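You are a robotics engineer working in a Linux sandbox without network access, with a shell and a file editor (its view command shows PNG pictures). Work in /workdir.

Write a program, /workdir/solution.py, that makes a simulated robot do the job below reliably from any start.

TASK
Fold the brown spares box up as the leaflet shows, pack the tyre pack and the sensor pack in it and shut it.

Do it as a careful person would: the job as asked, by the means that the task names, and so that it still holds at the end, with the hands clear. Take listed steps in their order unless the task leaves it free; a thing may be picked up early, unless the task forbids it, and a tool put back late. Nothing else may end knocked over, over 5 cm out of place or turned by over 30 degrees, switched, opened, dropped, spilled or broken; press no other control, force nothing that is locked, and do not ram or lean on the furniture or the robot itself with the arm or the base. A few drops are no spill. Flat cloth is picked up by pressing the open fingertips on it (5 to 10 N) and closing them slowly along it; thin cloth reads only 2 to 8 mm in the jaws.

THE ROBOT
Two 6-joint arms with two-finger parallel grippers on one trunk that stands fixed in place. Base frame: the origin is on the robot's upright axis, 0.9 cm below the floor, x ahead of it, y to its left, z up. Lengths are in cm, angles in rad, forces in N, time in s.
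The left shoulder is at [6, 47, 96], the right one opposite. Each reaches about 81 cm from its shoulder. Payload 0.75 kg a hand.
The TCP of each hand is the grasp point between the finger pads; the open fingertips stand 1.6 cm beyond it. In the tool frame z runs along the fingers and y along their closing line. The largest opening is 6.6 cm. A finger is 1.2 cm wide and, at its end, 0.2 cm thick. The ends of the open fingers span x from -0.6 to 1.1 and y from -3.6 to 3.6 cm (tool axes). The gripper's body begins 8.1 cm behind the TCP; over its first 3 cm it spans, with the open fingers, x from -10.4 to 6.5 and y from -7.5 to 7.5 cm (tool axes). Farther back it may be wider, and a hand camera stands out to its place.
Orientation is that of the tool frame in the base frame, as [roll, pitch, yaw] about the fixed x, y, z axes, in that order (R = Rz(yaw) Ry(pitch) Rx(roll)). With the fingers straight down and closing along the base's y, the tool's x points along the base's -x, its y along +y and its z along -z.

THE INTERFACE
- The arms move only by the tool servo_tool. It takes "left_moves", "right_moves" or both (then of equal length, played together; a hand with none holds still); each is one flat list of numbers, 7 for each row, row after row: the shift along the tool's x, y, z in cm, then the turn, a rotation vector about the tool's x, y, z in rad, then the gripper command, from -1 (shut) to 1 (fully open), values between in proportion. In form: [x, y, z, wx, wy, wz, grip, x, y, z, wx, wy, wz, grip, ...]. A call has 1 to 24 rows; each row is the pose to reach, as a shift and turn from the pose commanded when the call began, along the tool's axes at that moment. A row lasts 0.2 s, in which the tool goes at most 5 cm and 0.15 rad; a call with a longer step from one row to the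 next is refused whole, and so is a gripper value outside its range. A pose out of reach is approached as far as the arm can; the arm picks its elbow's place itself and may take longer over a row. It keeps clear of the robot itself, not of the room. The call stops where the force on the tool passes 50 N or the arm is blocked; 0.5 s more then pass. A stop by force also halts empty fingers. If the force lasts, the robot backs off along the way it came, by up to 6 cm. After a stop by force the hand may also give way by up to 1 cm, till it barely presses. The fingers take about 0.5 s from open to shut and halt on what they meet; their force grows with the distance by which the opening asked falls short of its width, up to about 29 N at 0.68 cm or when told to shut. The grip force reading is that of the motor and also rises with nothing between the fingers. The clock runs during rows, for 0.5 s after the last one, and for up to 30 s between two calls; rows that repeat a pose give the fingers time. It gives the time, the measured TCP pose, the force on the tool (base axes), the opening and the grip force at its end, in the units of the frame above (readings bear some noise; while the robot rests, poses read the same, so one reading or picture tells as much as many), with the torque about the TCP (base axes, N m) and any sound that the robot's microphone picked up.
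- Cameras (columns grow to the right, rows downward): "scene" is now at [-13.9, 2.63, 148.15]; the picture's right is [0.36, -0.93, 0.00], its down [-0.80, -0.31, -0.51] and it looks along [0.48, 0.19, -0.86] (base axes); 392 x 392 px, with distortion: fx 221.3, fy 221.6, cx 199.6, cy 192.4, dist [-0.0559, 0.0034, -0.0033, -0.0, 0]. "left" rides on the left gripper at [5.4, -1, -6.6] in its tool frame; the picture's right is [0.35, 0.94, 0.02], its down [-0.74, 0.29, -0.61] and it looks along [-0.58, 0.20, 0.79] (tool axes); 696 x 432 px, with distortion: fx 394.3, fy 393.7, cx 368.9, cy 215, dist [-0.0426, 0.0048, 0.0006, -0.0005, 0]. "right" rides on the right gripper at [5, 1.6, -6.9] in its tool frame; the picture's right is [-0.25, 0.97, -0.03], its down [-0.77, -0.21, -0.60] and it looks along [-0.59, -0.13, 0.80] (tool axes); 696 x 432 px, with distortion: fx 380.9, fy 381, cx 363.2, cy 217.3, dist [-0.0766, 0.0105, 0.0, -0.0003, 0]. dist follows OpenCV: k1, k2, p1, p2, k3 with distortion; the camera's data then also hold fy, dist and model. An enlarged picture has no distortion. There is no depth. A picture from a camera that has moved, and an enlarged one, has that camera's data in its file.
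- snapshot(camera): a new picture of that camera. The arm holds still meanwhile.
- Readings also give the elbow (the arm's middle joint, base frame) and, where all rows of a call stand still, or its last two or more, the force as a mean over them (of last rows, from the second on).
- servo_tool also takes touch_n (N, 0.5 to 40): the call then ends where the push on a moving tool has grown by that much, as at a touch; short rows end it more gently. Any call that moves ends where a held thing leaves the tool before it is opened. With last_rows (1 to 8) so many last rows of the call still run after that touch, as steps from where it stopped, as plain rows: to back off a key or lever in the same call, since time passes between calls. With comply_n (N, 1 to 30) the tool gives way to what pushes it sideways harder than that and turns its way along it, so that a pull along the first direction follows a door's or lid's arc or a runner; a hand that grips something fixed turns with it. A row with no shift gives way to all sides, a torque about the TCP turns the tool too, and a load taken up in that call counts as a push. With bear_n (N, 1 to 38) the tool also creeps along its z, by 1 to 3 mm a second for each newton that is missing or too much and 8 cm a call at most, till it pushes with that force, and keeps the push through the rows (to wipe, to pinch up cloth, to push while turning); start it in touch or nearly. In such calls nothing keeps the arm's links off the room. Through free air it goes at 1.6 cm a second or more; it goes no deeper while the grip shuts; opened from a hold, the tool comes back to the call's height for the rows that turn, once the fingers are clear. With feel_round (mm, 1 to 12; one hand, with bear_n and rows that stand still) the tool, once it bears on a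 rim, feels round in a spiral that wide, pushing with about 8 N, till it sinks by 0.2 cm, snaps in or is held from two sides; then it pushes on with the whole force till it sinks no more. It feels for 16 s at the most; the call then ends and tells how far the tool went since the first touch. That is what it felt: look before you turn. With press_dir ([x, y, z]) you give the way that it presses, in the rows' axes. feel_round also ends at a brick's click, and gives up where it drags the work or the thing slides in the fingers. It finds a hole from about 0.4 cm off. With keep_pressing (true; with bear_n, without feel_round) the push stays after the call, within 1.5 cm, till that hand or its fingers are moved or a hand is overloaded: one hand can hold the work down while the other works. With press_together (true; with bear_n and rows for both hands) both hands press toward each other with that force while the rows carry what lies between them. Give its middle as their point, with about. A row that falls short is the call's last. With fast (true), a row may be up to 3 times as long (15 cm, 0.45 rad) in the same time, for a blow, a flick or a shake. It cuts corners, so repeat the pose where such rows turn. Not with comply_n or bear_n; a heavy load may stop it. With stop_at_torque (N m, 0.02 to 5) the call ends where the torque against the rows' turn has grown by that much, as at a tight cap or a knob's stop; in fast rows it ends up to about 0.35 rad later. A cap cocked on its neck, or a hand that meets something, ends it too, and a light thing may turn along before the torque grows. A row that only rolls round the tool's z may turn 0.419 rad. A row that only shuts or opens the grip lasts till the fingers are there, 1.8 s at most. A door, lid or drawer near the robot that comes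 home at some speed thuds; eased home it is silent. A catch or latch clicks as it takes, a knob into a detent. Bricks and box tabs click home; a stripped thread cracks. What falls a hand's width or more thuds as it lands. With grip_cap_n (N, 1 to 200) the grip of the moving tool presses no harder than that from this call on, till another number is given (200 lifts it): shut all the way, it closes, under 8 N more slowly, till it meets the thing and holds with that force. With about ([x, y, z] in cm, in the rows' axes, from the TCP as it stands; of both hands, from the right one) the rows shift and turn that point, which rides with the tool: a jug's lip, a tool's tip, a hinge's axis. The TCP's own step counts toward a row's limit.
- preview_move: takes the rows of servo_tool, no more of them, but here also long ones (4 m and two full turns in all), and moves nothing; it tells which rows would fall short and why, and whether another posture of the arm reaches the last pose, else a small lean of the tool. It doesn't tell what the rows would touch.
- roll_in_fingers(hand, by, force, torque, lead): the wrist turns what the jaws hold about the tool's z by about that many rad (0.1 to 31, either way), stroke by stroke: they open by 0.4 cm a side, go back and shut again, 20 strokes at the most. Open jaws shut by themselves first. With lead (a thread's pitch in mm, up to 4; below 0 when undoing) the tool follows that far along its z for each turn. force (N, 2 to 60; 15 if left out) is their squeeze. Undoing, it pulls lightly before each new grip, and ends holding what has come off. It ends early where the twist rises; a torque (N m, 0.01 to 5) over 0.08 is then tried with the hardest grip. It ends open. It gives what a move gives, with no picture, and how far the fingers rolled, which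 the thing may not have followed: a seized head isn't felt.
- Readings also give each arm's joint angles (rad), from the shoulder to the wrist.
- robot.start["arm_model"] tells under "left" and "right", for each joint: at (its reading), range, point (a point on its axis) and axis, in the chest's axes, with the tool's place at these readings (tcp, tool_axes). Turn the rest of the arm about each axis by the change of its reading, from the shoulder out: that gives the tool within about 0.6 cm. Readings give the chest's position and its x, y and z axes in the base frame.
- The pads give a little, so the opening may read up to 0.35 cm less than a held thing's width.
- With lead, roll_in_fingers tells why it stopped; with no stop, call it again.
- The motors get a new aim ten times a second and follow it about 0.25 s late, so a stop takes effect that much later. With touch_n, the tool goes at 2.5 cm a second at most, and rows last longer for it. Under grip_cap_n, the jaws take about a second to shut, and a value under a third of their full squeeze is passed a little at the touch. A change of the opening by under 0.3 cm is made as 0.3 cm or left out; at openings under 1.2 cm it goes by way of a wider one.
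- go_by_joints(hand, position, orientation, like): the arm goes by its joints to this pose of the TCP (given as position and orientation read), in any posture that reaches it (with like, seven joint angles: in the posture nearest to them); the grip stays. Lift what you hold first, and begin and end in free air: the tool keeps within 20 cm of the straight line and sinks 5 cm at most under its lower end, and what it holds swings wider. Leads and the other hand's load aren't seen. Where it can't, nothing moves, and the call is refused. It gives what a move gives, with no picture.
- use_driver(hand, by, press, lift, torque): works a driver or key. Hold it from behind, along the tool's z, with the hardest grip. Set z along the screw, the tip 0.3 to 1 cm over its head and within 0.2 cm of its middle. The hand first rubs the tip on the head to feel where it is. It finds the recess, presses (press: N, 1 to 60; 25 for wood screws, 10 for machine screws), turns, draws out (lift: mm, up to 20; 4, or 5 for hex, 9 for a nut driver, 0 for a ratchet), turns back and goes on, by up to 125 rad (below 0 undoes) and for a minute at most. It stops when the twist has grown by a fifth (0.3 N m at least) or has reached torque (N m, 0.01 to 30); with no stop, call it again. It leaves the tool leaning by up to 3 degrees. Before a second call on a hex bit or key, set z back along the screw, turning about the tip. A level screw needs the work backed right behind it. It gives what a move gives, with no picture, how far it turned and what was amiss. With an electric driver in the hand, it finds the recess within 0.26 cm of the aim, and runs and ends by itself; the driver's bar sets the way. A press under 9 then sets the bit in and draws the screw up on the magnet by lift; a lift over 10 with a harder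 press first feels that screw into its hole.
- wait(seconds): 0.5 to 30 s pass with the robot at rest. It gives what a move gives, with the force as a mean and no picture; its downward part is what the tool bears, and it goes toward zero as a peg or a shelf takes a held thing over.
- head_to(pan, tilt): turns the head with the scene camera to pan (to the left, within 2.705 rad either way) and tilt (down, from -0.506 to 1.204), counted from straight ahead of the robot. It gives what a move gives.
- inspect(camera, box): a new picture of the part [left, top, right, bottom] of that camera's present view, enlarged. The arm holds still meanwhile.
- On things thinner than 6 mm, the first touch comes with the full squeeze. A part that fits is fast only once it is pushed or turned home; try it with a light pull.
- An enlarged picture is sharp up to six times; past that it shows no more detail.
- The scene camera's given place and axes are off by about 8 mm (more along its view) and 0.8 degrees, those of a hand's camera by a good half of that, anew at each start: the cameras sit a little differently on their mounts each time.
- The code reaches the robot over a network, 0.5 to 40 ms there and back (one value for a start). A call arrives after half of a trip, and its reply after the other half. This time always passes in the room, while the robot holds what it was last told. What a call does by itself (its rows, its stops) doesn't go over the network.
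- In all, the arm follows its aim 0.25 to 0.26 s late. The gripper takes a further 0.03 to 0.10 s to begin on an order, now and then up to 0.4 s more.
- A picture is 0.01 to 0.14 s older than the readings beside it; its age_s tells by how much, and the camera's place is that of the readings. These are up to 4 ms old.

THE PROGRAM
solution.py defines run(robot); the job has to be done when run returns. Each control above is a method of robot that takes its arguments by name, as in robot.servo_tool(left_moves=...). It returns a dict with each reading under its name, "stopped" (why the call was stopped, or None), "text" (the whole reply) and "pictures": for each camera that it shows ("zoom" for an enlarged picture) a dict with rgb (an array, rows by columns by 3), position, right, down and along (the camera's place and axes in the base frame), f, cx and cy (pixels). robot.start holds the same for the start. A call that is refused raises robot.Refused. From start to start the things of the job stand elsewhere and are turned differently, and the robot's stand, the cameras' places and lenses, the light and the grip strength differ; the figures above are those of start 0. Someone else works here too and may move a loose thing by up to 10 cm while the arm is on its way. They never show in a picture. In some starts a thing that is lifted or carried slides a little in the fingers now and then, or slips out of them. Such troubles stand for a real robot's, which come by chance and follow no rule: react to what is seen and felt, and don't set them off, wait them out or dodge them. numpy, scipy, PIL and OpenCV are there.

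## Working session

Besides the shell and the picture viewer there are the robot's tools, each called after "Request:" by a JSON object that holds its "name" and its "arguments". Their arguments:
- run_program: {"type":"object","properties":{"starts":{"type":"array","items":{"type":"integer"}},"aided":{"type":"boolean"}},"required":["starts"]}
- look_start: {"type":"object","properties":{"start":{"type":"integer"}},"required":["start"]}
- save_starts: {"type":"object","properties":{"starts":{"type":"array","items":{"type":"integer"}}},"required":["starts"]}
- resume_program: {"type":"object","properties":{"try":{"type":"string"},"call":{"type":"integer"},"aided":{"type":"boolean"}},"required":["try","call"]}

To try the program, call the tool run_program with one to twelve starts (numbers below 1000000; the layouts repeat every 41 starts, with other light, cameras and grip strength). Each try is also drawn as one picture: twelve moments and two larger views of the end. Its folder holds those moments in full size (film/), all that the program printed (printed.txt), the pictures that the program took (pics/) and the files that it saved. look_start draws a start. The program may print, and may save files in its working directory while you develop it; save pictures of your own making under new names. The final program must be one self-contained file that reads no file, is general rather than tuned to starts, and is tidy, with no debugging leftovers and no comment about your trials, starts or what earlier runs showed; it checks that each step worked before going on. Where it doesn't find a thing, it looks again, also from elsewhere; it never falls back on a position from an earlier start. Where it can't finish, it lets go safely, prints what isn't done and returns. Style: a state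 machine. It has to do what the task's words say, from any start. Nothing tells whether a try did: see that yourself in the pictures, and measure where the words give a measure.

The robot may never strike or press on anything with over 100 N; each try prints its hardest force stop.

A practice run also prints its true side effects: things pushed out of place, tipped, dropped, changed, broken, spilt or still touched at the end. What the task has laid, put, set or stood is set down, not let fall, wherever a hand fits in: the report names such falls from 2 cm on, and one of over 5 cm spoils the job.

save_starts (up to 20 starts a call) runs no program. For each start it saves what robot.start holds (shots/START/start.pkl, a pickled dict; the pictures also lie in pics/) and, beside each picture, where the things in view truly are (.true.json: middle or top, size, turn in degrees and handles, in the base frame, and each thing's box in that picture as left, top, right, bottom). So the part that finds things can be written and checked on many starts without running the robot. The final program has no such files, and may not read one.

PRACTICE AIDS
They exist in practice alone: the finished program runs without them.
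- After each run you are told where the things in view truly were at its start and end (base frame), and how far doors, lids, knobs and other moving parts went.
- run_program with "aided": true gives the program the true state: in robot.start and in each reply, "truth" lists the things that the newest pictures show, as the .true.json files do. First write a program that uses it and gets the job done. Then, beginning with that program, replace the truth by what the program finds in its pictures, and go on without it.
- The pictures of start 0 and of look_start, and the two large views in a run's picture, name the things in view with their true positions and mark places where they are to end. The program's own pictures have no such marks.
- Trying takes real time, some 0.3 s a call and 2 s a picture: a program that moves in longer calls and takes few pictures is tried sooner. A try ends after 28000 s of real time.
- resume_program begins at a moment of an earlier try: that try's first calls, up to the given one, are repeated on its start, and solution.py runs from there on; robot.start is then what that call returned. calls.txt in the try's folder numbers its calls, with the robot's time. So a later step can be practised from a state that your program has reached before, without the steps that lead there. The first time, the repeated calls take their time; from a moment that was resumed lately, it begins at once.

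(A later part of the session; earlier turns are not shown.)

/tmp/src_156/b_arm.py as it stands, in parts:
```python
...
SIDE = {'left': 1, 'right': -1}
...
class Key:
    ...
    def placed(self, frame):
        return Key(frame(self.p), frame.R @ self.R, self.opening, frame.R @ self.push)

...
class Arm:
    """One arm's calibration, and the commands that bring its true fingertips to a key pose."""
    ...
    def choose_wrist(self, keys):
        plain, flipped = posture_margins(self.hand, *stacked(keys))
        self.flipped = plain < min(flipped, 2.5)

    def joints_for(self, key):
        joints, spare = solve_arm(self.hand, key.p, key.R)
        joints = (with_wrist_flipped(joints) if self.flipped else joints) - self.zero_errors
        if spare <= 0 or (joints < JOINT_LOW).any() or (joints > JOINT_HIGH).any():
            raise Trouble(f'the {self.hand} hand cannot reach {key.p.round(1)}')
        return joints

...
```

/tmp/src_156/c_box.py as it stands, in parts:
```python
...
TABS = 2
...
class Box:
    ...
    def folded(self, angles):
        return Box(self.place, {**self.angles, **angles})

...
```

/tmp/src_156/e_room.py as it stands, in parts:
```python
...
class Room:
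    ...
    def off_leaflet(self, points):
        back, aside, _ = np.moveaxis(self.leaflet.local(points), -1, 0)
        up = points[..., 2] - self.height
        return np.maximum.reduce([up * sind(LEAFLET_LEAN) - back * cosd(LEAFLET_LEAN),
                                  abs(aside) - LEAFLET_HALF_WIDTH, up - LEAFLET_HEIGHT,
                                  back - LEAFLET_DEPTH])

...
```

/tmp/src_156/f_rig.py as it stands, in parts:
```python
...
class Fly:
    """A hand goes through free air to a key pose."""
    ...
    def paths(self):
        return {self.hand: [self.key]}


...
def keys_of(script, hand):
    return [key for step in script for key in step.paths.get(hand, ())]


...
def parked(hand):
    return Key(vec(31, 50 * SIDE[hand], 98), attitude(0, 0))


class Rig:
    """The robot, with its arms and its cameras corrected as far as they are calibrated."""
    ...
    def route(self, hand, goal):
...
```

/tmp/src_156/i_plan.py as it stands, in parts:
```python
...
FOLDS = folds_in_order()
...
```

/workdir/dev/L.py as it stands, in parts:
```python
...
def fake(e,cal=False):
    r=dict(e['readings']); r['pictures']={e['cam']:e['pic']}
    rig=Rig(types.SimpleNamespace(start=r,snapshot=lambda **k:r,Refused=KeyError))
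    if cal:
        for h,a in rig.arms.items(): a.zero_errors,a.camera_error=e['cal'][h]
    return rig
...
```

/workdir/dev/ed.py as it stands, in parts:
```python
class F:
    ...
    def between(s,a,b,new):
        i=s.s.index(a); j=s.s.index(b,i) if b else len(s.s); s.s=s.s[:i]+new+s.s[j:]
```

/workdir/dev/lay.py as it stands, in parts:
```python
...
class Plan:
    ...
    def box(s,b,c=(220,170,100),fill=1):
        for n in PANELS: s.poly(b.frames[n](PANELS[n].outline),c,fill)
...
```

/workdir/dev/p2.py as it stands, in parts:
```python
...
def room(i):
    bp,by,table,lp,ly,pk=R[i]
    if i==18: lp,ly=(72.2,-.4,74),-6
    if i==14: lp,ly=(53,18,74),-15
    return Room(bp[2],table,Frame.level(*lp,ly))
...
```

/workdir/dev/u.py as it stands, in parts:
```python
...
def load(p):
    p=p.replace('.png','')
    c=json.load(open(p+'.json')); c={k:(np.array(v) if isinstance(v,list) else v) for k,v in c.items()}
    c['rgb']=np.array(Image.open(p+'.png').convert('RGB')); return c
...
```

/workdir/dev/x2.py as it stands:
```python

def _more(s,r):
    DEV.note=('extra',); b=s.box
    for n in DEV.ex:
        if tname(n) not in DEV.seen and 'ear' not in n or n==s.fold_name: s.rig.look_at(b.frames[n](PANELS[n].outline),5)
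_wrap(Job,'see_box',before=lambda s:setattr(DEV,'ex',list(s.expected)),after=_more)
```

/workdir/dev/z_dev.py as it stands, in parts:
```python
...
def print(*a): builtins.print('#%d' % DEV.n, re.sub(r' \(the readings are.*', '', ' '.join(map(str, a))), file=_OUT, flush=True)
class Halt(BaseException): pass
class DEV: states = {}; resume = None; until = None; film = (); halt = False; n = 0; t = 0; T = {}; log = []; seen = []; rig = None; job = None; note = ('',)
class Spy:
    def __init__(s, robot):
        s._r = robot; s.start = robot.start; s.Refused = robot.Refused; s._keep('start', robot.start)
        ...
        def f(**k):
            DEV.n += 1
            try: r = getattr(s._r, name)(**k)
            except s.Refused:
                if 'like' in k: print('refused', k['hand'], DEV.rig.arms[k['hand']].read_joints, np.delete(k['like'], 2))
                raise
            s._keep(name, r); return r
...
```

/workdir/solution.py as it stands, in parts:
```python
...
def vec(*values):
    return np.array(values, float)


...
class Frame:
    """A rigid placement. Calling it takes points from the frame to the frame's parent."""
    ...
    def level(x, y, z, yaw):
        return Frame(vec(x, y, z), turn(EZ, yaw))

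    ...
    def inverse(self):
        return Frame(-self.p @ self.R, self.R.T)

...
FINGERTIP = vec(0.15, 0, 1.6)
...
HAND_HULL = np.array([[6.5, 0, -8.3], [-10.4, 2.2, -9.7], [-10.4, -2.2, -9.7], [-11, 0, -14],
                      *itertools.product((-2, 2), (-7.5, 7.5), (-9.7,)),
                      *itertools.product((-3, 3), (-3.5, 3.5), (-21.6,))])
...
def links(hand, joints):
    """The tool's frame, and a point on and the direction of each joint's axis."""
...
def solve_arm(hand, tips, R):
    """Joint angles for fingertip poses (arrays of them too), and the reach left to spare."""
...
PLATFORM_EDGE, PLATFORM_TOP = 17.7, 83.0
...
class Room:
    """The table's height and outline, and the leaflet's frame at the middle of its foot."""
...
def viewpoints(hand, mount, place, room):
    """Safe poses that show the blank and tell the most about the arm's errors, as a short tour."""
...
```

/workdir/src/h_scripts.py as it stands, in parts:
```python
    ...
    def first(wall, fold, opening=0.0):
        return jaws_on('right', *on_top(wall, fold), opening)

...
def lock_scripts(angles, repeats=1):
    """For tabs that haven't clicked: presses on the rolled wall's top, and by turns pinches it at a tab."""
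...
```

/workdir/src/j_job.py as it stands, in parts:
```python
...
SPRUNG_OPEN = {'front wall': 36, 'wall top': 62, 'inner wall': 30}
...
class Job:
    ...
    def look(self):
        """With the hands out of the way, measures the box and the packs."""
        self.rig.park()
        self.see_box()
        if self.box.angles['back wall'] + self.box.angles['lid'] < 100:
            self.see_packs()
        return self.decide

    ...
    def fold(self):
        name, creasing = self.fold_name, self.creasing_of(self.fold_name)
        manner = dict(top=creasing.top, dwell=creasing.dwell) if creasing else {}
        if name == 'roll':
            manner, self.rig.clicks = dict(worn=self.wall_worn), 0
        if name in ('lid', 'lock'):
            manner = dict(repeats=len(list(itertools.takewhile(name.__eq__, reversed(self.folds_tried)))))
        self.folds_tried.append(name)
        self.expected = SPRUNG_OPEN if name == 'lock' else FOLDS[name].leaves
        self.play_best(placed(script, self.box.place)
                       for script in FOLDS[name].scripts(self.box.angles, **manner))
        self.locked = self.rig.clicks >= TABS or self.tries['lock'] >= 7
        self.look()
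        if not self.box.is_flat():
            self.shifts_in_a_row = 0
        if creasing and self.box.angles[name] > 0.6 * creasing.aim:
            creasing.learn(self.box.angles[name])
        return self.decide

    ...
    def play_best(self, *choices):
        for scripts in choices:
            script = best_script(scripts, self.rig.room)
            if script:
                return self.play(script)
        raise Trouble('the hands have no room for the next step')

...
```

```bash
cd /workdir && sed -n '14,24p;58,68p' runs/156_start177/calls.txt; cat > /tmp/t.py <<'E'
import pickle,sys,numpy as np
np.set_printoptions(precision=2,suppress=True,linewidth=170)
L=pickle.load(open('/tmp/data/156_start177.pkl','rb'))
for e in L:
    if e['n']<78:
        r=e['readings']; h=list(e['pics'])[0]
        if h in('left','right'): print(e['n'],h,np.array(r[h+'_position']),np.delete(r[h+'_joint angles'],2),np.array(r[h+'_elbow']),np.array(r[h+'_force']))
E
python3 /tmp/t.py; sed -n 1,88p src/b_arm.py; grep -n -A28 "def hand_margin" src/e_room.py; sed -n 1,20p src/e_room.py
```

```text
14 16.2 s wait
15 16.2 s snapshot
16 18.5 s go_by_joints
17 19.5 s wait
18 19.5 s snapshot
19 21.2 s go_by_joints
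20 22.4 s go_by_joints
21 24.4 s go_by_joints
22 25.4 s wait
23 25.4 s snapshot
24 28.1 s go_by_joints
58 66.3 s wait
59 66.4 s snapshot
60 68.5 s go_by_joints
61 69.5 s wait
62 69.5 s snapshot
63 73.0 s go_by_joints
64 74.2 s go_by_joints
65 75.2 s wait
66 75.2 s snapshot
67 76.9 s go_by_joints
68 78.4 s go_by_joints
9 left [31.13 50.08 99.45] [-0.12 -0.32  2.12 -0.    1.34 -0.12] [  2.19  46.51 126.3 ] [-7.2 -0.5 -3.9]
12 left [36.1  43.84 87.37] [-0.05 -0.16  2.53  0.61  0.42 -2.78] [  7.01  47.   126.59] [0.5 0.8 4.2]
15 left [42.54  4.03 90.3 ] [ 0.84  0.78  0.9   0.06  1.4  -2.58] [ 22.78  28.1  113.31] [-11.3  13.4  -2. ]
18 left [25.67 10.48 88.27] [ 1.44  0.29  2.11 -1.21  0.91 -2.37] [  7.9  32.9 123.1] [ 1.7 -7.6 -4.6]
24 left [28.94 19.38 90.11] [ 1.21 -0.03  2.48 -1.52  0.63 -0.45] [  7.8   42.19 126.1 ] [ 1.3 -2.6 -2.3]
27 left [28.36 35.65 89.35] [ 0.45 -0.24  2.42  0.03  0.86 -0.29] [  4.89  47.48 126.61] [-0.1 -1.7 -5.3]
30 left [31.61 28.12 90.4 ] [0.05 0.08 2.59 1.58 1.07 0.02] [ 14.19  46.6  125.49] [1.  0.8 1.2]
34 left [24.14  3.24 84.05] [ 1.2   0.52  1.58 -0.08  0.97  0.81] [ 13.19  28.3  119.1 ] [-0.9  3.   1.5]
37 left [42.68 40.75 90.11] [-0.24  0.13  2.26  1.2   0.93  1.49] [ 15.58  49.4  124.88] [ 8.3  2.  -3.3]
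40 left [30.88 -4.29 85.08] [ 1.14  0.84  0.95 -0.06  1.28  2.45] [ 17.    23.12 111.6 ] [-6.8 14.6  0.2]
44 right [ 31.14 -50.04  99.51] [-0.12 -0.32  2.12 -0.    1.34 -0.12] [  2.09 -46.49 126.32] [0.1 1.7 1.5]
47 right [40.62 -4.79 90.3 ] [ 0.86  0.7   1.04  0.07  1.35 -2.58] [ 21.59 -28.98 115.2 ] [-11.  -12.9  -1.6]
50 right [22.88 -3.68 92.49] [ 1.49  0.24  1.99 -1.19  0.79 -1.79] [  7.09 -34.09 123.7 ] [ 1.2 10.8 -2.9]
53 right [ 27.6  -17.82  88.37] [ 1.09  0.    2.3  -0.61  0.51 -0.62] [  8.8  -41.68 126.01] [ 3.9  8.3 -1.8]
57 right [24.75 -2.44 87.48] [ 0.95  0.35  2.04  1.49  0.57 -0.29] [ 15.2  -34.19 122.19] [-5.6 -7.3  2.6]
60 right [ 27.21 -15.15  90.45] [0.54 0.18 2.41 1.71 0.97 0.08] [ 15.59 -41.21 124.51] [ 6.4  4.6 -6. ]
63 right [ 32.7  -10.95  88.33] [0.83 0.26 2.41 2.75 0.68 0.72] [ 15.1  -37.13 123.5 ] [-5.3 -4.8  3.6]
67 right [26.33  7.71 84.46] [ 1.22  0.9   0.87 -0.01  1.29  0.98] [ 15.28 -21.51 110.1 ] [ -6.8 -18.9  -0.7]
71 right [45.53  8.75 88.73] [0.73 1.02 0.88 1.27 0.95 1.99] [ 27.51 -28.   106.71] [-1.6 -2.3  3.9]
74 right [30.7  11.87 92.83] [ 1.18  0.76  0.92 -0.04  1.    2.69] [ 15.41 -23.92 113.71] [ 2.3  2.7 -4.1]
# ---------------------------------------------------------------- the arms

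SIDE = {'left': 1, 'right': -1}
OTHER = {'left': 'right', 'right': 'left'}
JOINT_LOW = vec(-3.054, -1.815, 0.035, -3.054, -1.832, -3.054)
JOINT_HIGH = vec(3.054, 1.221, 3.106, 3.054, 2.199, 3.054)
UPPER_ARM, FOREARM, HAND = vec(6, 0, 30), 30.0, 20.0
FINGERTIP = vec(0.15, 0, 1.6)

# How far each soft joint gives: per N m of weight, per N m of push, and to its own friction.
JOINT_SAG = np.radians([0, 0.172, 0.11, 1.5, 0.85, 0])
JOINT_GIVE = np.radians([0.85, 0.25, 0.27, 1.5, 0.85, 2.5])
JOINT_LAG = np.radians([0.29, 0.62, 0.45, 0.1, 0.1, 0.33])
JOINT_REVERSAL_TORQUE = vec(0.15, 0.5, 0.35, 0.05, 0.05, 0.05)

# Outer corners of the gripper's body and the wrist, in tool axes from the fingertips.
HAND_HULL = np.array([[6.5, 0, -8.3], [-10.4, 2.2, -9.7], [-10.4, -2.2, -9.7], [-11, 0, -14],
                      *itertools.product((-2, 2), (-7.5, 7.5), (-9.7,)),
                      *itertools.product((-3, 3), (-3.5, 3.5), (-21.6,))])


def shoulder(hand):
    return vec(6, 47 * SIDE[hand], 96)


def links(hand, joints):
    """The tool's frame, and a point on and the direction of each joint's axis."""
    roll = -SIDE[hand] * EZ
    spans = (0 * EZ, UPPER_ARM, FOREARM * EZ, 0 * EZ, 0 * EZ, HAND * EZ)
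    p, R, points, axes = shoulder(hand), np.eye(3), [], []
    for axis, angle, span in zip((roll, EY, EY, roll, EY, roll), joints, spans):
        points.append(p)
        axes.append(R @ axis)
        R = R @ about(axis, angle)
        p = p + R @ span
    return Frame(p, R), np.array(points), np.array(axes)


def solve_arm(hand, tips, R):
    """Joint angles for fingertip poses (arrays of them too), and the reach left to spare."""
    roll = -SIDE[hand]
    wrist = tips - R @ (FINGERTIP + HAND * EZ) - shoulder(hand)
    upper, crank = norm(UPPER_ARM), np.arctan2(UPPER_ARM[0], UPPER_ARM[2])
    bend = np.arccos(np.clip(
        (norm(wrist) ** 2 - upper ** 2 - FOREARM ** 2) / (2 * upper * FOREARM), -1, 1))
    swing = np.arctan2(wrist[..., 1], wrist[..., 0])
    lift = (np.arctan2(norm(wrist[..., :2]), wrist[..., 2]) - crank
            - np.arctan2(FOREARM * np.sin(bend), upper + FOREARM * np.cos(bend)))
    rest = about(EY, -(lift + bend + crank)) @ about(EZ, -swing) @ R
    joints = np.stack([roll * swing, lift, bend + crank,
                       roll * np.arctan2(rest[..., 1, 2], rest[..., 0, 2]),
                       np.arccos(np.clip(rest[..., 2, 2], -1, 1)),
                       roll * np.arctan2(rest[..., 2, 1], -rest[..., 2, 0])], -1)
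    return joints, upper + FOREARM - norm(wrist)


def with_wrist_flipped(joints):
    """The other posture for the same pose: the wrist bent the other way."""
    return (joints * (1, 1, 1, 1, -1, 1) + np.pi * vec(1, 1, 1, 2, 1, 2)) % (2 * np.pi) - np.pi


def posture_margins(hand, tips, R):
    """Roughly how many cm a run of poses stays from full stretch, limits and a straight wrist.

    The run goes along the last axis of the poses. The margins are for the plain wrist, then for
    the flipped one.
    """
    plain, spare = solve_arm(hand, tips, R)
    common = np.minimum.reduce([spare - 0.6, 25 * (2.7 - plain[..., 2]), 15 * (plain[..., 4] - 0.1)])
    margins = []
    for joints in (plain, with_wrist_flipped(plain)):
        to_limit = np.minimum(joints - JOINT_LOW, JOINT_HIGH - joints).min(-1)
        wraps = np.ptp(joints, axis=-2).max(-1) > 4.5
        margins.append(np.minimum(common, 25 * (to_limit - 0.08)).min(-1) - 20 * wraps)
    return np.array(margins)


def weight_torques(tool, points, axes):
    top, elbow, wrist = points[0], points[2], points[3]
    masses = [(1, (top + elbow) / 2, 0.8), (2, elbow + 0.35 * (wrist - elbow), 0.35),
              (3, elbow + 0.8 * (wrist - elbow), 0.45), (4, wrist + tool.R @ vec(0, 0, 4), 0.2),
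              (5, wrist + tool.R @ vec(-1.5, 0, 9), 0.6)]
    torques = np.zeros(6)
    for joint, centre, kg in masses:
        torques[:joint + 1] -= np.cross(axes, centre - points)[:joint + 1, 2] * kg * 0.0981
    return torques


40:    def hand_margin(self, hand, tips, R):
41-        """How many cm a run of fingertip poses has to spare, in the arm's reach and in the room."""
42-        hull = tips[..., None, :] + HAND_HULL @ np.swapaxes(R, -1, -2)
43-        platform = np.maximum(hull[..., 0] - PLATFORM_EDGE, hull[..., 2] - PLATFORM_TOP - 2) - 0.3
44-        clear = np.minimum(np.minimum(platform, self.off_leaflet(hull) - 1).min(-1),
45-                           self.off_leaflet(tips) - 2)
46-        return np.minimum(posture_margins(hand, tips, R).max(0), clear.min(-1))
47-
48-
49-def find_leaflet(picture, height):
50-    def outline_at(place):
51-        slope = vec(sind(LEAFLET_LEAN), 0, cosd(LEAFLET_LEAN))
52-        edge = [(aside * EY, -slope) for aside in np.arange(-20, 20.1, 0.5)]
53-        edge += [(s * LEAFLET_HALF_WIDTH * EY + up * slope, s * EY)
54-                 for s in (-1, 1) for up in np.arange(1, 18, 0.5)]
55-        points, out = zip(*edge)
56-        return place(points), np.array(out) @ place.R.T
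57-
58-    blue = picture.rgb[..., 2].copy()
59-    table = picture.read(blue, picture.project(level_grid((28, 60), (-30, 55), height, 2)))
60-    paleness = 0.3 * np.log(np.maximum(blue, np.percentile(table, 30)))
61-    place = Frame.level(62, 15, height, 0)
62-    for reach, swing in ((28, 40), (12, 6), (3, 4)):
63-        place = search_place(picture, paleness, outline_at, place, reach, swing)
64-    return place
65-
66-
67-def find_table(picture, height):
68-    """The outline of the green top, counterclockwise, as far as it is in view."""
# ---------------------------------------------------------------- the table and what stands on it

LEAFLET_HALF_WIDTH, LEAFLET_DEPTH, LEAFLET_HEIGHT, LEAFLET_LEAN = 21.0, 19.3, 26.5, 27.0
PACK_HEIGHT = 1.8
COLOUR_STRENGTHS = (0.7, 0.45, 0.28)
PACK_SIZES = {'tyre pack': (9.8, 5.0), 'sensor pack': (7.0, 4.5)}


def hull_of(points, tolerance=0.3):
    """The outline round points as seen from above, counterclockwise."""
    hull = cv2.convexHull(np.asarray(points, np.float32)[:, :2].copy())
    return cv2.approxPolyDP(hull, tolerance, True)[:, 0].astype(float)


def depth_inside(outline, points):
    edges = np.roll(outline, -1, 0) - outline
    inward = edges[:, ::-1] * (-1, 1) / norm(edges)[:, None]
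    return (points[..., :2] @ inward.T - (outline * inward).sum(1)).min(-1)
```

```bash
cd /workdir && grep -n "PLATFORM" src/*.py | head -3; dev/mk; cat > /tmp/t.py <<'E'
import pickle,sys,glob; sys.path.insert(0,'/workdir')
from solution import *
np.set_printoptions(precision=2,suppress=True,linewidth=170)
def show(hand,a,b):
    for j in np.linspace(a,b,9):
        tool,pts,_=links(hand,j); hull=tool(FINGERTIP+np.r_[HAND_HULL,[[0,3.6,0],[0,-3.6,0]]])
        m=np.maximum(hull[:,0]-PLATFORM_EDGE,hull[:,2]-PLATFORM_TOP); i=m.argmin()
        print('  ',j,'tip',tool.p,'worst',i,hull[i],'m %.1f'%m[i],'wrist',pts[3])
show('left',[1.44,0.29,2.11,-1.21,0.91,-2.37],[1.19,0.22,2.08,0.22,0.75,-1.44])
L=pickle.load(open('/tmp/data/156_start177.pkl','rb')); S=pickle.load(open('/tmp/data/156_start177.st','rb')); d=pickle.loads(S[min(S)])
e=[e for e in L if e['n']==44][0]; p=e['pics']['right']; r=e['readings']
mount=links('right',np.delete(r['right_joint angles'],2))[0].inverse()@Frame(vec(*p['position']),np.array([p['right'],p['down'],p['along']]).T)
place=Frame.level(*e['box'][0],e['box'][1]); room=Room(place.p[2],d['room'][1],Frame(*d['room'][2])); print(place.p, d['room'][0])
V=viewpoints('right',mount,place,room); J=[solve_arm('right',k.p,k.R)[0] for k in V]
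for k,j in zip(V,J): print(j,k.p)
E
python3 /tmp/t.py
```

```text
src/d_see.py:3:PLATFORM_EDGE, PLATFORM_TOP = 17.7, 83.0
src/d_see.py:59:        part = (PLATFORM_TOP - points[..., 2]) / max(eye[2] - points[..., 2].max(), 1)
src/d_see.py:60:        behind = points[..., 0] + np.minimum(part * (eye[0] - points[..., 0]), 0) < PLATFORM_EDGE + 1
   [ 1.44  0.29  2.11 -1.21  0.91 -2.37] tip [25.7  10.49 88.09] worst 5 [14.75 12.66 87.37] m 4.4 wrist [ 10.51  12.7  100.91]
   [ 1.41  0.28  2.11 -1.03  0.89 -2.25] tip [25.2  12.21 86.65] worst 5 [14.03 11.83 87.35] m 4.3 wrist [ 11.59  12.82 101.29]
   [ 1.38  0.27  2.1  -0.85  0.87 -2.14] tip [24.28 13.52 85.4 ] worst 5 [13.7  10.7  87.71] m 4.7 wrist [ 12.66  12.98 101.67]
   [ 1.35  0.26  2.1  -0.67  0.85 -2.02] tip [23.07 14.37 84.41] worst 12 [21.92 11.65 81.8 ] m 4.2 wrist [ 13.72  13.18 102.05]
   [ 1.31  0.26  2.09 -0.49  0.83 -1.91] tip [21.69 14.72 83.71] worst 12 [21.02 11.51 81.53] m 3.3 wrist [ 14.78  13.41 102.44]
   [ 1.28  0.25  2.09 -0.32  0.81 -1.79] tip [20.26 14.59 83.34] worst 12 [20.25 11.09 81.53] m 2.6 wrist [ 15.84  13.68 102.82]
   [ 1.25  0.24  2.09 -0.14  0.79 -1.67] tip [18.92 14.01 83.31] worst 13 [18.8  17.6  81.69] m 1.1 wrist [ 16.88  13.99 103.2 ]
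   [ 1.22  0.23  2.08  0.04  0.77 -1.56] tip [17.77 13.02 83.64] worst 13 [16.52 16.29 81.82] m -1.2 wrist [ 17.91  14.34 103.59]
   [ 1.19  0.22  2.08  0.22  0.75 -1.44] tip [16.92 11.71 84.31] worst 13 [14.65 14.38 82.51] m -0.5 wrist [ 18.92  14.72 103.98]
[33.49  9.03 74.  ] 72.79068749152852
[ 0.85  0.7   1.04  0.07  1.34 -2.58] [41.05 -4.74 88.59]
[ 1.48  0.24  1.99 -1.18  0.79 -1.8 ] [24.17 -3.06 91.51]
[ 1.09  0.    2.3  -0.61  0.51 -0.62] [ 28.34 -17.59  86.88]
[ 0.95  0.35  2.04  1.49  0.57 -0.3 ] [24.48 -1.16 86.45]
[0.54 0.18 2.41 1.71 0.97 0.08] [ 26.98 -13.61  89.77]
[0.82 0.25 2.41 2.75 0.68 0.72] [33.63 -9.69 87.89]
[ 1.23  0.86  0.96 -0.06  1.26  0.74] [26.06  6.39 82.31]
[ 1.22  0.9   0.87 -0.01  1.29  0.98] [26.03  7.9  82.61]
[0.73 1.02 0.88 1.26 0.95 1.99] [45.06 10.45 87.89]
[ 1.18  0.75  0.92 -0.04  0.99  2.7 ] [31.24 12.86 91.9 ]
```

```bash
cd /workdir && python3 - <<'E'
import sys; sys.path.insert(0,'dev'); from ed import F
with F('e') as f:
    f.sub('''def depth_inside(''','''def off_platform(points):
    """How far points lie in front of or above the robot's own platform."""
    return np.maximum(points[..., 0] - PLATFORM_EDGE, points[..., 2] - PLATFORM_TOP - 2)


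def depth_inside(''')
    f.sub('''        platform = np.maximum(hull[..., 0] - PLATFORM_EDGE, hull[..., 2] - PLATFORM_TOP - 2) - 0.3
        clear = np.minimum(np.minimum(platform, self.off_leaflet(hull) - 1).min(-1),
''','''        clear = np.minimum(np.minimum(off_platform(hull) - 0.3, self.off_leaflet(hull) - 1).min(-1),
''')
with F('b') as f:
    f.sub('''(-3.5, 3.5), (-21.6,))])
''','''(-3.5, 3.5), (-21.6,))])
OPEN_HAND_HULL = np.r_[HAND_HULL, [[0, 3.6, 0], [0, -3.6, 0]]]
''')
with F('f') as f:
    f.sub('''        hull = np.array([links(hand, joints)[0](FINGERTIP + np.r_[HAND_HULL, [[0, 0, 0]]])
                         for joints in way + self.arms[hand].zero_errors])
        margins = (self.room.off_leaflet(hull).min(1) - 4,
''','''        hull = np.array([links(hand, joints)[0](FINGERTIP + OPEN_HAND_HULL)
                         for joints in way + self.arms[hand].zero_errors])
        margins = (self.room.off_leaflet(hull).min(1) - 4, off_platform(hull).min(1) - 3,
''')
    f.sub("tool(FINGERTIP + np.r_[HAND_HULL, [[0, 3.6, 0], [0, -3.6, 0]]])","tool(FINGERTIP + OPEN_HAND_HULL)")
with F('j') as f:
    f.sub('''        self.locked = self.rig.clicks >= TABS or self.tries['lock'] >= 7
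''','''        if name in ('roll', 'lock'):
            pressed_flat = name == 'lock' and manner['repeats'] % 2 == 0
            self.locked = pressed_flat and (self.rig.clicks >= TABS or self.tries['lock'] >= 7)
''')
with F('h') as f:
    f.sub('''def lock_scripts(angles, repeats=1):
    """For tabs that haven't clicked: presses on the rolled wall's top, and by turns pinches it at a tab."""''','''def lock_scripts(angles, repeats=1):
    """Presses the rolled wall's top flat and its tabs home; a repeat pinches the wall at a tab first."""''')
E
cat dev/sim.py
```

```text
# plans a whole job offline, with ideal folds and pushes
import sys; sys.path.insert(0,'/workdir/dev')
from lay import *
import L
def sim(i,jit=0):
    room,box,P=layout(i); rs=np.random.RandomState(i+100*jit)
    if jit:
        D=Frame.level(*box.place.p,0); D=D@Frame.level(rs.uniform(-2,2),rs.uniform(-4,4),0,rs.uniform(-4,4))@D.inverse()
        room=Room(room.height,D(np.c_[room.table,0*room.table[:,0]])[:,:2],D@room.leaflet); box=box.at(D@box.place); P={n:replace(p,place=D@p.place@Frame.level(0,0,0,rs.uniform(0,180))) for n,p in P.items()}
    j=Job.__new__(Job); j.packs=dict(P); j.tries=Counter(); j.locked=False; j.shifts_in_a_row=0; moved=False; j.box=box; j.planner=Planner(room); j.calibrated_at=box.place
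    j.creasing={'side': Creasing(82, 87, 150, 12), 'front ear': Creasing(76, 85, 146, 6),'back ear': Creasing(87, 92, 153, 10), 'wing': Creasing(87, 93, 156, 8),'flap': Creasing(48, 57, 110, 0.5)}
    played=[]; j.rig=types.SimpleNamespace(room=room,play=lambda s,c=None:played.append(s)); pl=Plan(room,i); pl.box(box,(235,215,180)); pl.packs(P,0); o=[]; t0=time.time()
    for k in range(70):
        st=j.decide(); nm=st and st.__name__
        if not st: break
        if jit and not moved and nm in ('clear','pack'):
            moved=True; p=j.packs[j.pack_name]
            for _ in range(20):
                q=replace(p,place=Frame(p.place.p+turn(EZ,rs.uniform(0,360))@EX*rs.uniform(4,10),p.place.R))
                if depth_inside(room.table,q.corners()).min()>0 and depth_inside(hull_of(j.box.rims()[0]),q.corners()).max()<0 and min(reach_to(h,q.place.p) for h in SIDE)<70 and all(norm(o.place.p-q.place.p)>8 for o in j.packs.values() if o is not p): j.packs[j.pack_name]=q; o.append('M(%.0f,%.0f)'%tuple(q.place.p[:2])); break
            continue
        try:
            if nm=='calibrate': j.calibrated_at=j.box.place
            elif nm=='shift': j.shift(); j.box=j.box.at(Frame(j.goal.p.copy(),j.goal.R)); o.append('[%.0f %.0f %.0f]'%(*j.goal.p[:2],j.goal.yaw)+('' if not j.box.is_flat() else played[-1][0].hand[0]+'%.0f'%-played[-1][-2].paths[played[-1][0].hand][0].push[2]+'/%.0f'%norm(j.goal.local(played[-1][-2].paths[played[-1][0].hand][0].p)))); pl.poly(hull_of(j.box.rims()[0]),(150,100,40))
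            elif nm=='fold':
                if j.fold_name in('far side','front'): pl.poly(j.work_area,(0,160,160))
                j.box=j.box.folded(FOLDS[j.fold_name].leaves); j.locked|=j.fold_name=='roll'
            elif nm=='pack' and j.pack().__name__=='look': o.append('P')
            else:
                j.clear(); s=played[-1]; h=s[0].hand; p=j.packs[j.pack_name]
                if len(s)>6: k=s[-2].paths[h][0]; q=k.p; yaw=bearing(k.R[:,0]); h='c'
                else: a,b=s[3].paths[h][0].p,s[0].key.p; d=(a-b)*(1,1,0); q=a+3.5*d/norm(d)+rs.normal(0,.8,3); yaw=bearing(d)+90*rs.randint(2)
                pl.poly([p.place.p,q],(0,0,0),closed=False)
                j.packs[j.pack_name]=replace(p,place=Frame.level(*q[:2],room.height,yaw)); o.append(h[0].upper()+j.pack_name[0]); pl.packs({j.pack_name:j.packs[j.pack_name]})
                j.tries['clear']+=1
                if j.tries['clear']>10: o.append('ENDLESS'); break
        except Trouble as t: o.append('TROUBLE %s %s'%(nm,t)); break
    print(i,jit,'%.0fs'%(time.time()-t0),*o,flush=True); return pl.im
if __name__=='__main__':
    from multiprocessing import Pool
    with Pool(2) as p: ims=p.starmap(sim,[(i,int(sys.argv[2]) if len(sys.argv)>2 else 0) for i in eval(sys.argv[1])],1)
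    sheet(ims,5,'/tmp/a.png')
```

```bash
cd /workdir && python3 - <<'E'
import sys; sys.path.insert(0,'dev'); from ed import F
with F('j') as f:
    f.between("        manner = dict(top=creasing.top","        self.look()\n        if not self.box.is_flat","""        repeats = len(list(itertools.takewhile(name.__eq__, reversed(self.folds_tried))))
        manner = dict(top=creasing.top, dwell=creasing.dwell) if creasing else {}
        if name in ('lid', 'lock'):
            manner = dict(repeats=repeats)
        if name == 'roll':
            manner, self.rig.clicks, self.locked = dict(worn=self.wall_worn), 0, False
        self.folds_tried.append(name)
        self.expected = SPRUNG_OPEN if name == 'lock' else FOLDS[name].leaves
        self.play_best(placed(script, self.box.place)
                       for script in FOLDS[name].scripts(self.box.angles, **manner))
        if name == 'lock' and repeats % 2 == 0:
            self.locked = self.rig.clicks >= TABS or self.tries['lock'] >= 7
""")
with F('h') as f:
    f.sub('a repeat pinches the wall at a tab first.','every other try pinches it at a tab.')
with F('sim.py') as f:
    f.sub("j.locked|=j.fold_name=='roll'","j.locked|=j.fold_name=='lock'")
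    f.sub("                j.box=j.box.folded(FOLDS","                j.play_best(placed(s,j.box.place) for s in FOLDS[j.fold_name].scripts(j.box.angles,**(dict(repeats=0) if j.fold_name=='lock' else {})))\n                j.box=j.box.folded(FOLDS")
    f.sub("play=lambda s,c=None:played.append(s))","play=lambda s,c=None:(played.append(s),flights(room,s,o,j.fold_name if nm=='fold' else nm)))")
    f.sub("            if nm=='calibrate': j.calibrated_at=j.box.place","            if k==0: tour(room,j.box,o)\n            if nm=='calibrate': j.calibrated_at=j.box.place; tour(room,j.box,o)")
    f.sub("def sim(i,jit=0):",'''def fake(room):
    r=Rig.__new__(Rig); r.room=room; r.arms={h:Arm(h) for h in SIDE}
    for h,a in r.arms.items(): a.read_joints=a.joints_for(parked(h))
    return r
def go(r,h,key,more,o,nm):
    a=r.arms[h]; a.choose_wrist([key,*more]); g=a.joints_for(key)
    try:
        if r.route(h,g): o.append('~'+h[0])
    except Trouble: o.append('NOWAY:%s:%s'%(h[0],nm)); return False
    a.read_joints=g; return True
def flights(room,s,o,nm):
    r=fake(room)
    for st in [*s,*(Fly(h,parked(h)) for h in SIDE)]:
        if isinstance(st,Fly): go(r,st.hand,st.key,keys_of(s,st.hand) if st.key.p[2]!=98 else (),o,nm)
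        for h,p in st.paths.items(): r.arms[h].read_joints=r.arms[h].joints_for(p[-1])
M={'left':Frame(vec(5.4,-1,-6.6),Rotation.from_matrix(np.array([[.35,.94,.02],[-.74,.29,-.61],[-.58,.2,.79]]).T).as_matrix()),'right':Frame(vec(5,1.6,-6.9),Rotation.from_matrix(np.array([[-.25,.97,-.03],[-.77,-.21,-.6],[-.59,-.13,.8]]).T).as_matrix())}
def tour(room,box,o):
    r=fake(room); o.append('<')
    for h in SIDE:
        for k in [*viewpoints(h,M[h],box.place,room),parked(h)]: go(r,h,k,(),o,'cal' if k.p[2]!=98 else 'calpark')
    o.append('>')
def sim(i,jit=0):''')
E
dev/mk; time python3 dev/sim.py "range(20)" 0
```

```text
The box is folded, packed and shut.
1 0 8s < ~l ~l ~l ~r > Cs Ct [42 -10 0]r4/7 < ~l ~r ~r > [40 -2 6] P P
The box is folded, packed and shut.
0 0 10s < ~l ~l ~l ~r ~r > Ct Ls Cs [39 -2 0]l4/7 < ~l ~l ~r ~r > [44 10 0] [39 -6 -6] Cs Cs P P
The box is folded, packed and shut.
2 0 9s < NOWAY:l:cal ~l ~r > Ct Cs [40 -16 18]r4/9 < ~l ~l ~r ~r ~r ~r > [40 -14 6] Cs [41 -8 12] [34 -16 -12] [39 -8 12] P P
The box is folded, packed and shut.
3 0 7s < ~l ~l > Ct [44 -8 0]r4/12 < ~l > [39 -6 -6] P P
The box is folded, packed and shut.
4 0 8s < ~l ~l ~r ~r ~r > Cs Ct [40 -8 0]r4/13 < ~l ~l ~r > P P
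The box is folded, packed and shut.
5 0 10s < ~l ~r > Cs Rt Ct [39 -2 0]l4/6 < ~l ~r > [44 10 0] [40 -8 0] Cs P P
The box is folded, packed and shut.
6 0 8s < ~l ~r > Ct Cs [40 -16 18]r4/8 < ~l ~l ~r ~r ~r > [40 -14 6] [40 -8 6] [36 -8 6] P P
The box is folded, packed and shut.
7 0 8s < NOWAY:l:cal ~l ~r ~r > Ct Cs [40 -16 18]r4/5 < ~l ~l ~r ~r > [42 -12 6] ~l ~l [40 -8 12] P P
The box is folded, packed and shut.
8 0 8s < ~l ~l ~l ~r ~r ~r > Ct Cs [35 -8 -6]r4/11 < ~l ~l ~r ~r ~r > [41 12 -6] [39 -6 -6] [38 0 -12] P P
The box is folded, packed and shut.
9 0 6s < ~l ~l ~r ~r > Ct [39 -2 12]r4/13 Cs [42 -10 0] [39 -2 12] P P
The box is folded, packed and shut.
10 0 8s < ~l ~r ~r > Ct Cs [38 -12 12]r4/8 < ~l ~l ~l ~r ~r > Cs [40 -14 6] [39 -10 12] P P
The box is folded, packed and shut.
11 0 8s < ~l ~r ~r ~r > Ct Cs [42 -12 6]r4/8 < ~l > [40 -2 6] P P
The box is folded, packed and shut.
12 0 8s < ~l ~r ~r ~r ~r > Ct Cs [40 -8 -6]l4/7 < ~l ~r ~r ~r > P P
The box is folded, packed and shut.
13 0 8s < ~l NOWAY:r:cal ~r ~r > Ct Cs [39 -8 6]r4/9 < ~l ~l ~l ~l ~r ~r > [40 -8 0] P P
The box is folded, packed and shut.
15 0 7s < ~l ~r > Ct [40 -8 0]r4/9 < ~l ~r > Rs P P
The box is folded, packed and shut.
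14 0 9s < ~l ~l ~r ~r ~r ~r ~r > Cs Rt [32 -10 0]r4/7 < ~l ~l ~l ~r > [39 -14 6] Rt [40 -10 12] ~l ~l [38 -8 0] [35 -12 6] P P
The box is folded, packed and shut.
17 0 7s < ~r ~r ~r > Ct Cs [40 -8 0]r4/13 < ~l ~l ~l ~r > P P
The box is folded, packed and shut.
16 0 8s < ~l ~l ~l ~r ~r ~r ~r > Ct Cs [38 -8 6]r4/13 < ~l ~l ~r > Cs [42 -12 6] [40 -8 12] P P
The box is folded, packed and shut.
18 0 6s < ~l ~l > Cs [42 -10 0]r4/13 < ~l > [39 -2 0] P P
The box is folded, packed and shut.
19 0 8s < ~l ~l ~l ~r > Cs Ct [40 -16 18]r4/6 < ~l ~l ~r ~r > [42 -12 6] ~l ~l [40 -8 12] P P
real	2m28.150s
user	4m34.648s
sys	0m15.914s
```

```bash
cd /workdir && rm -rf /tmp/src_157; cp -r src /tmp/src_157; dev/rs - - "" x2.py
```

```text
(no output)
```

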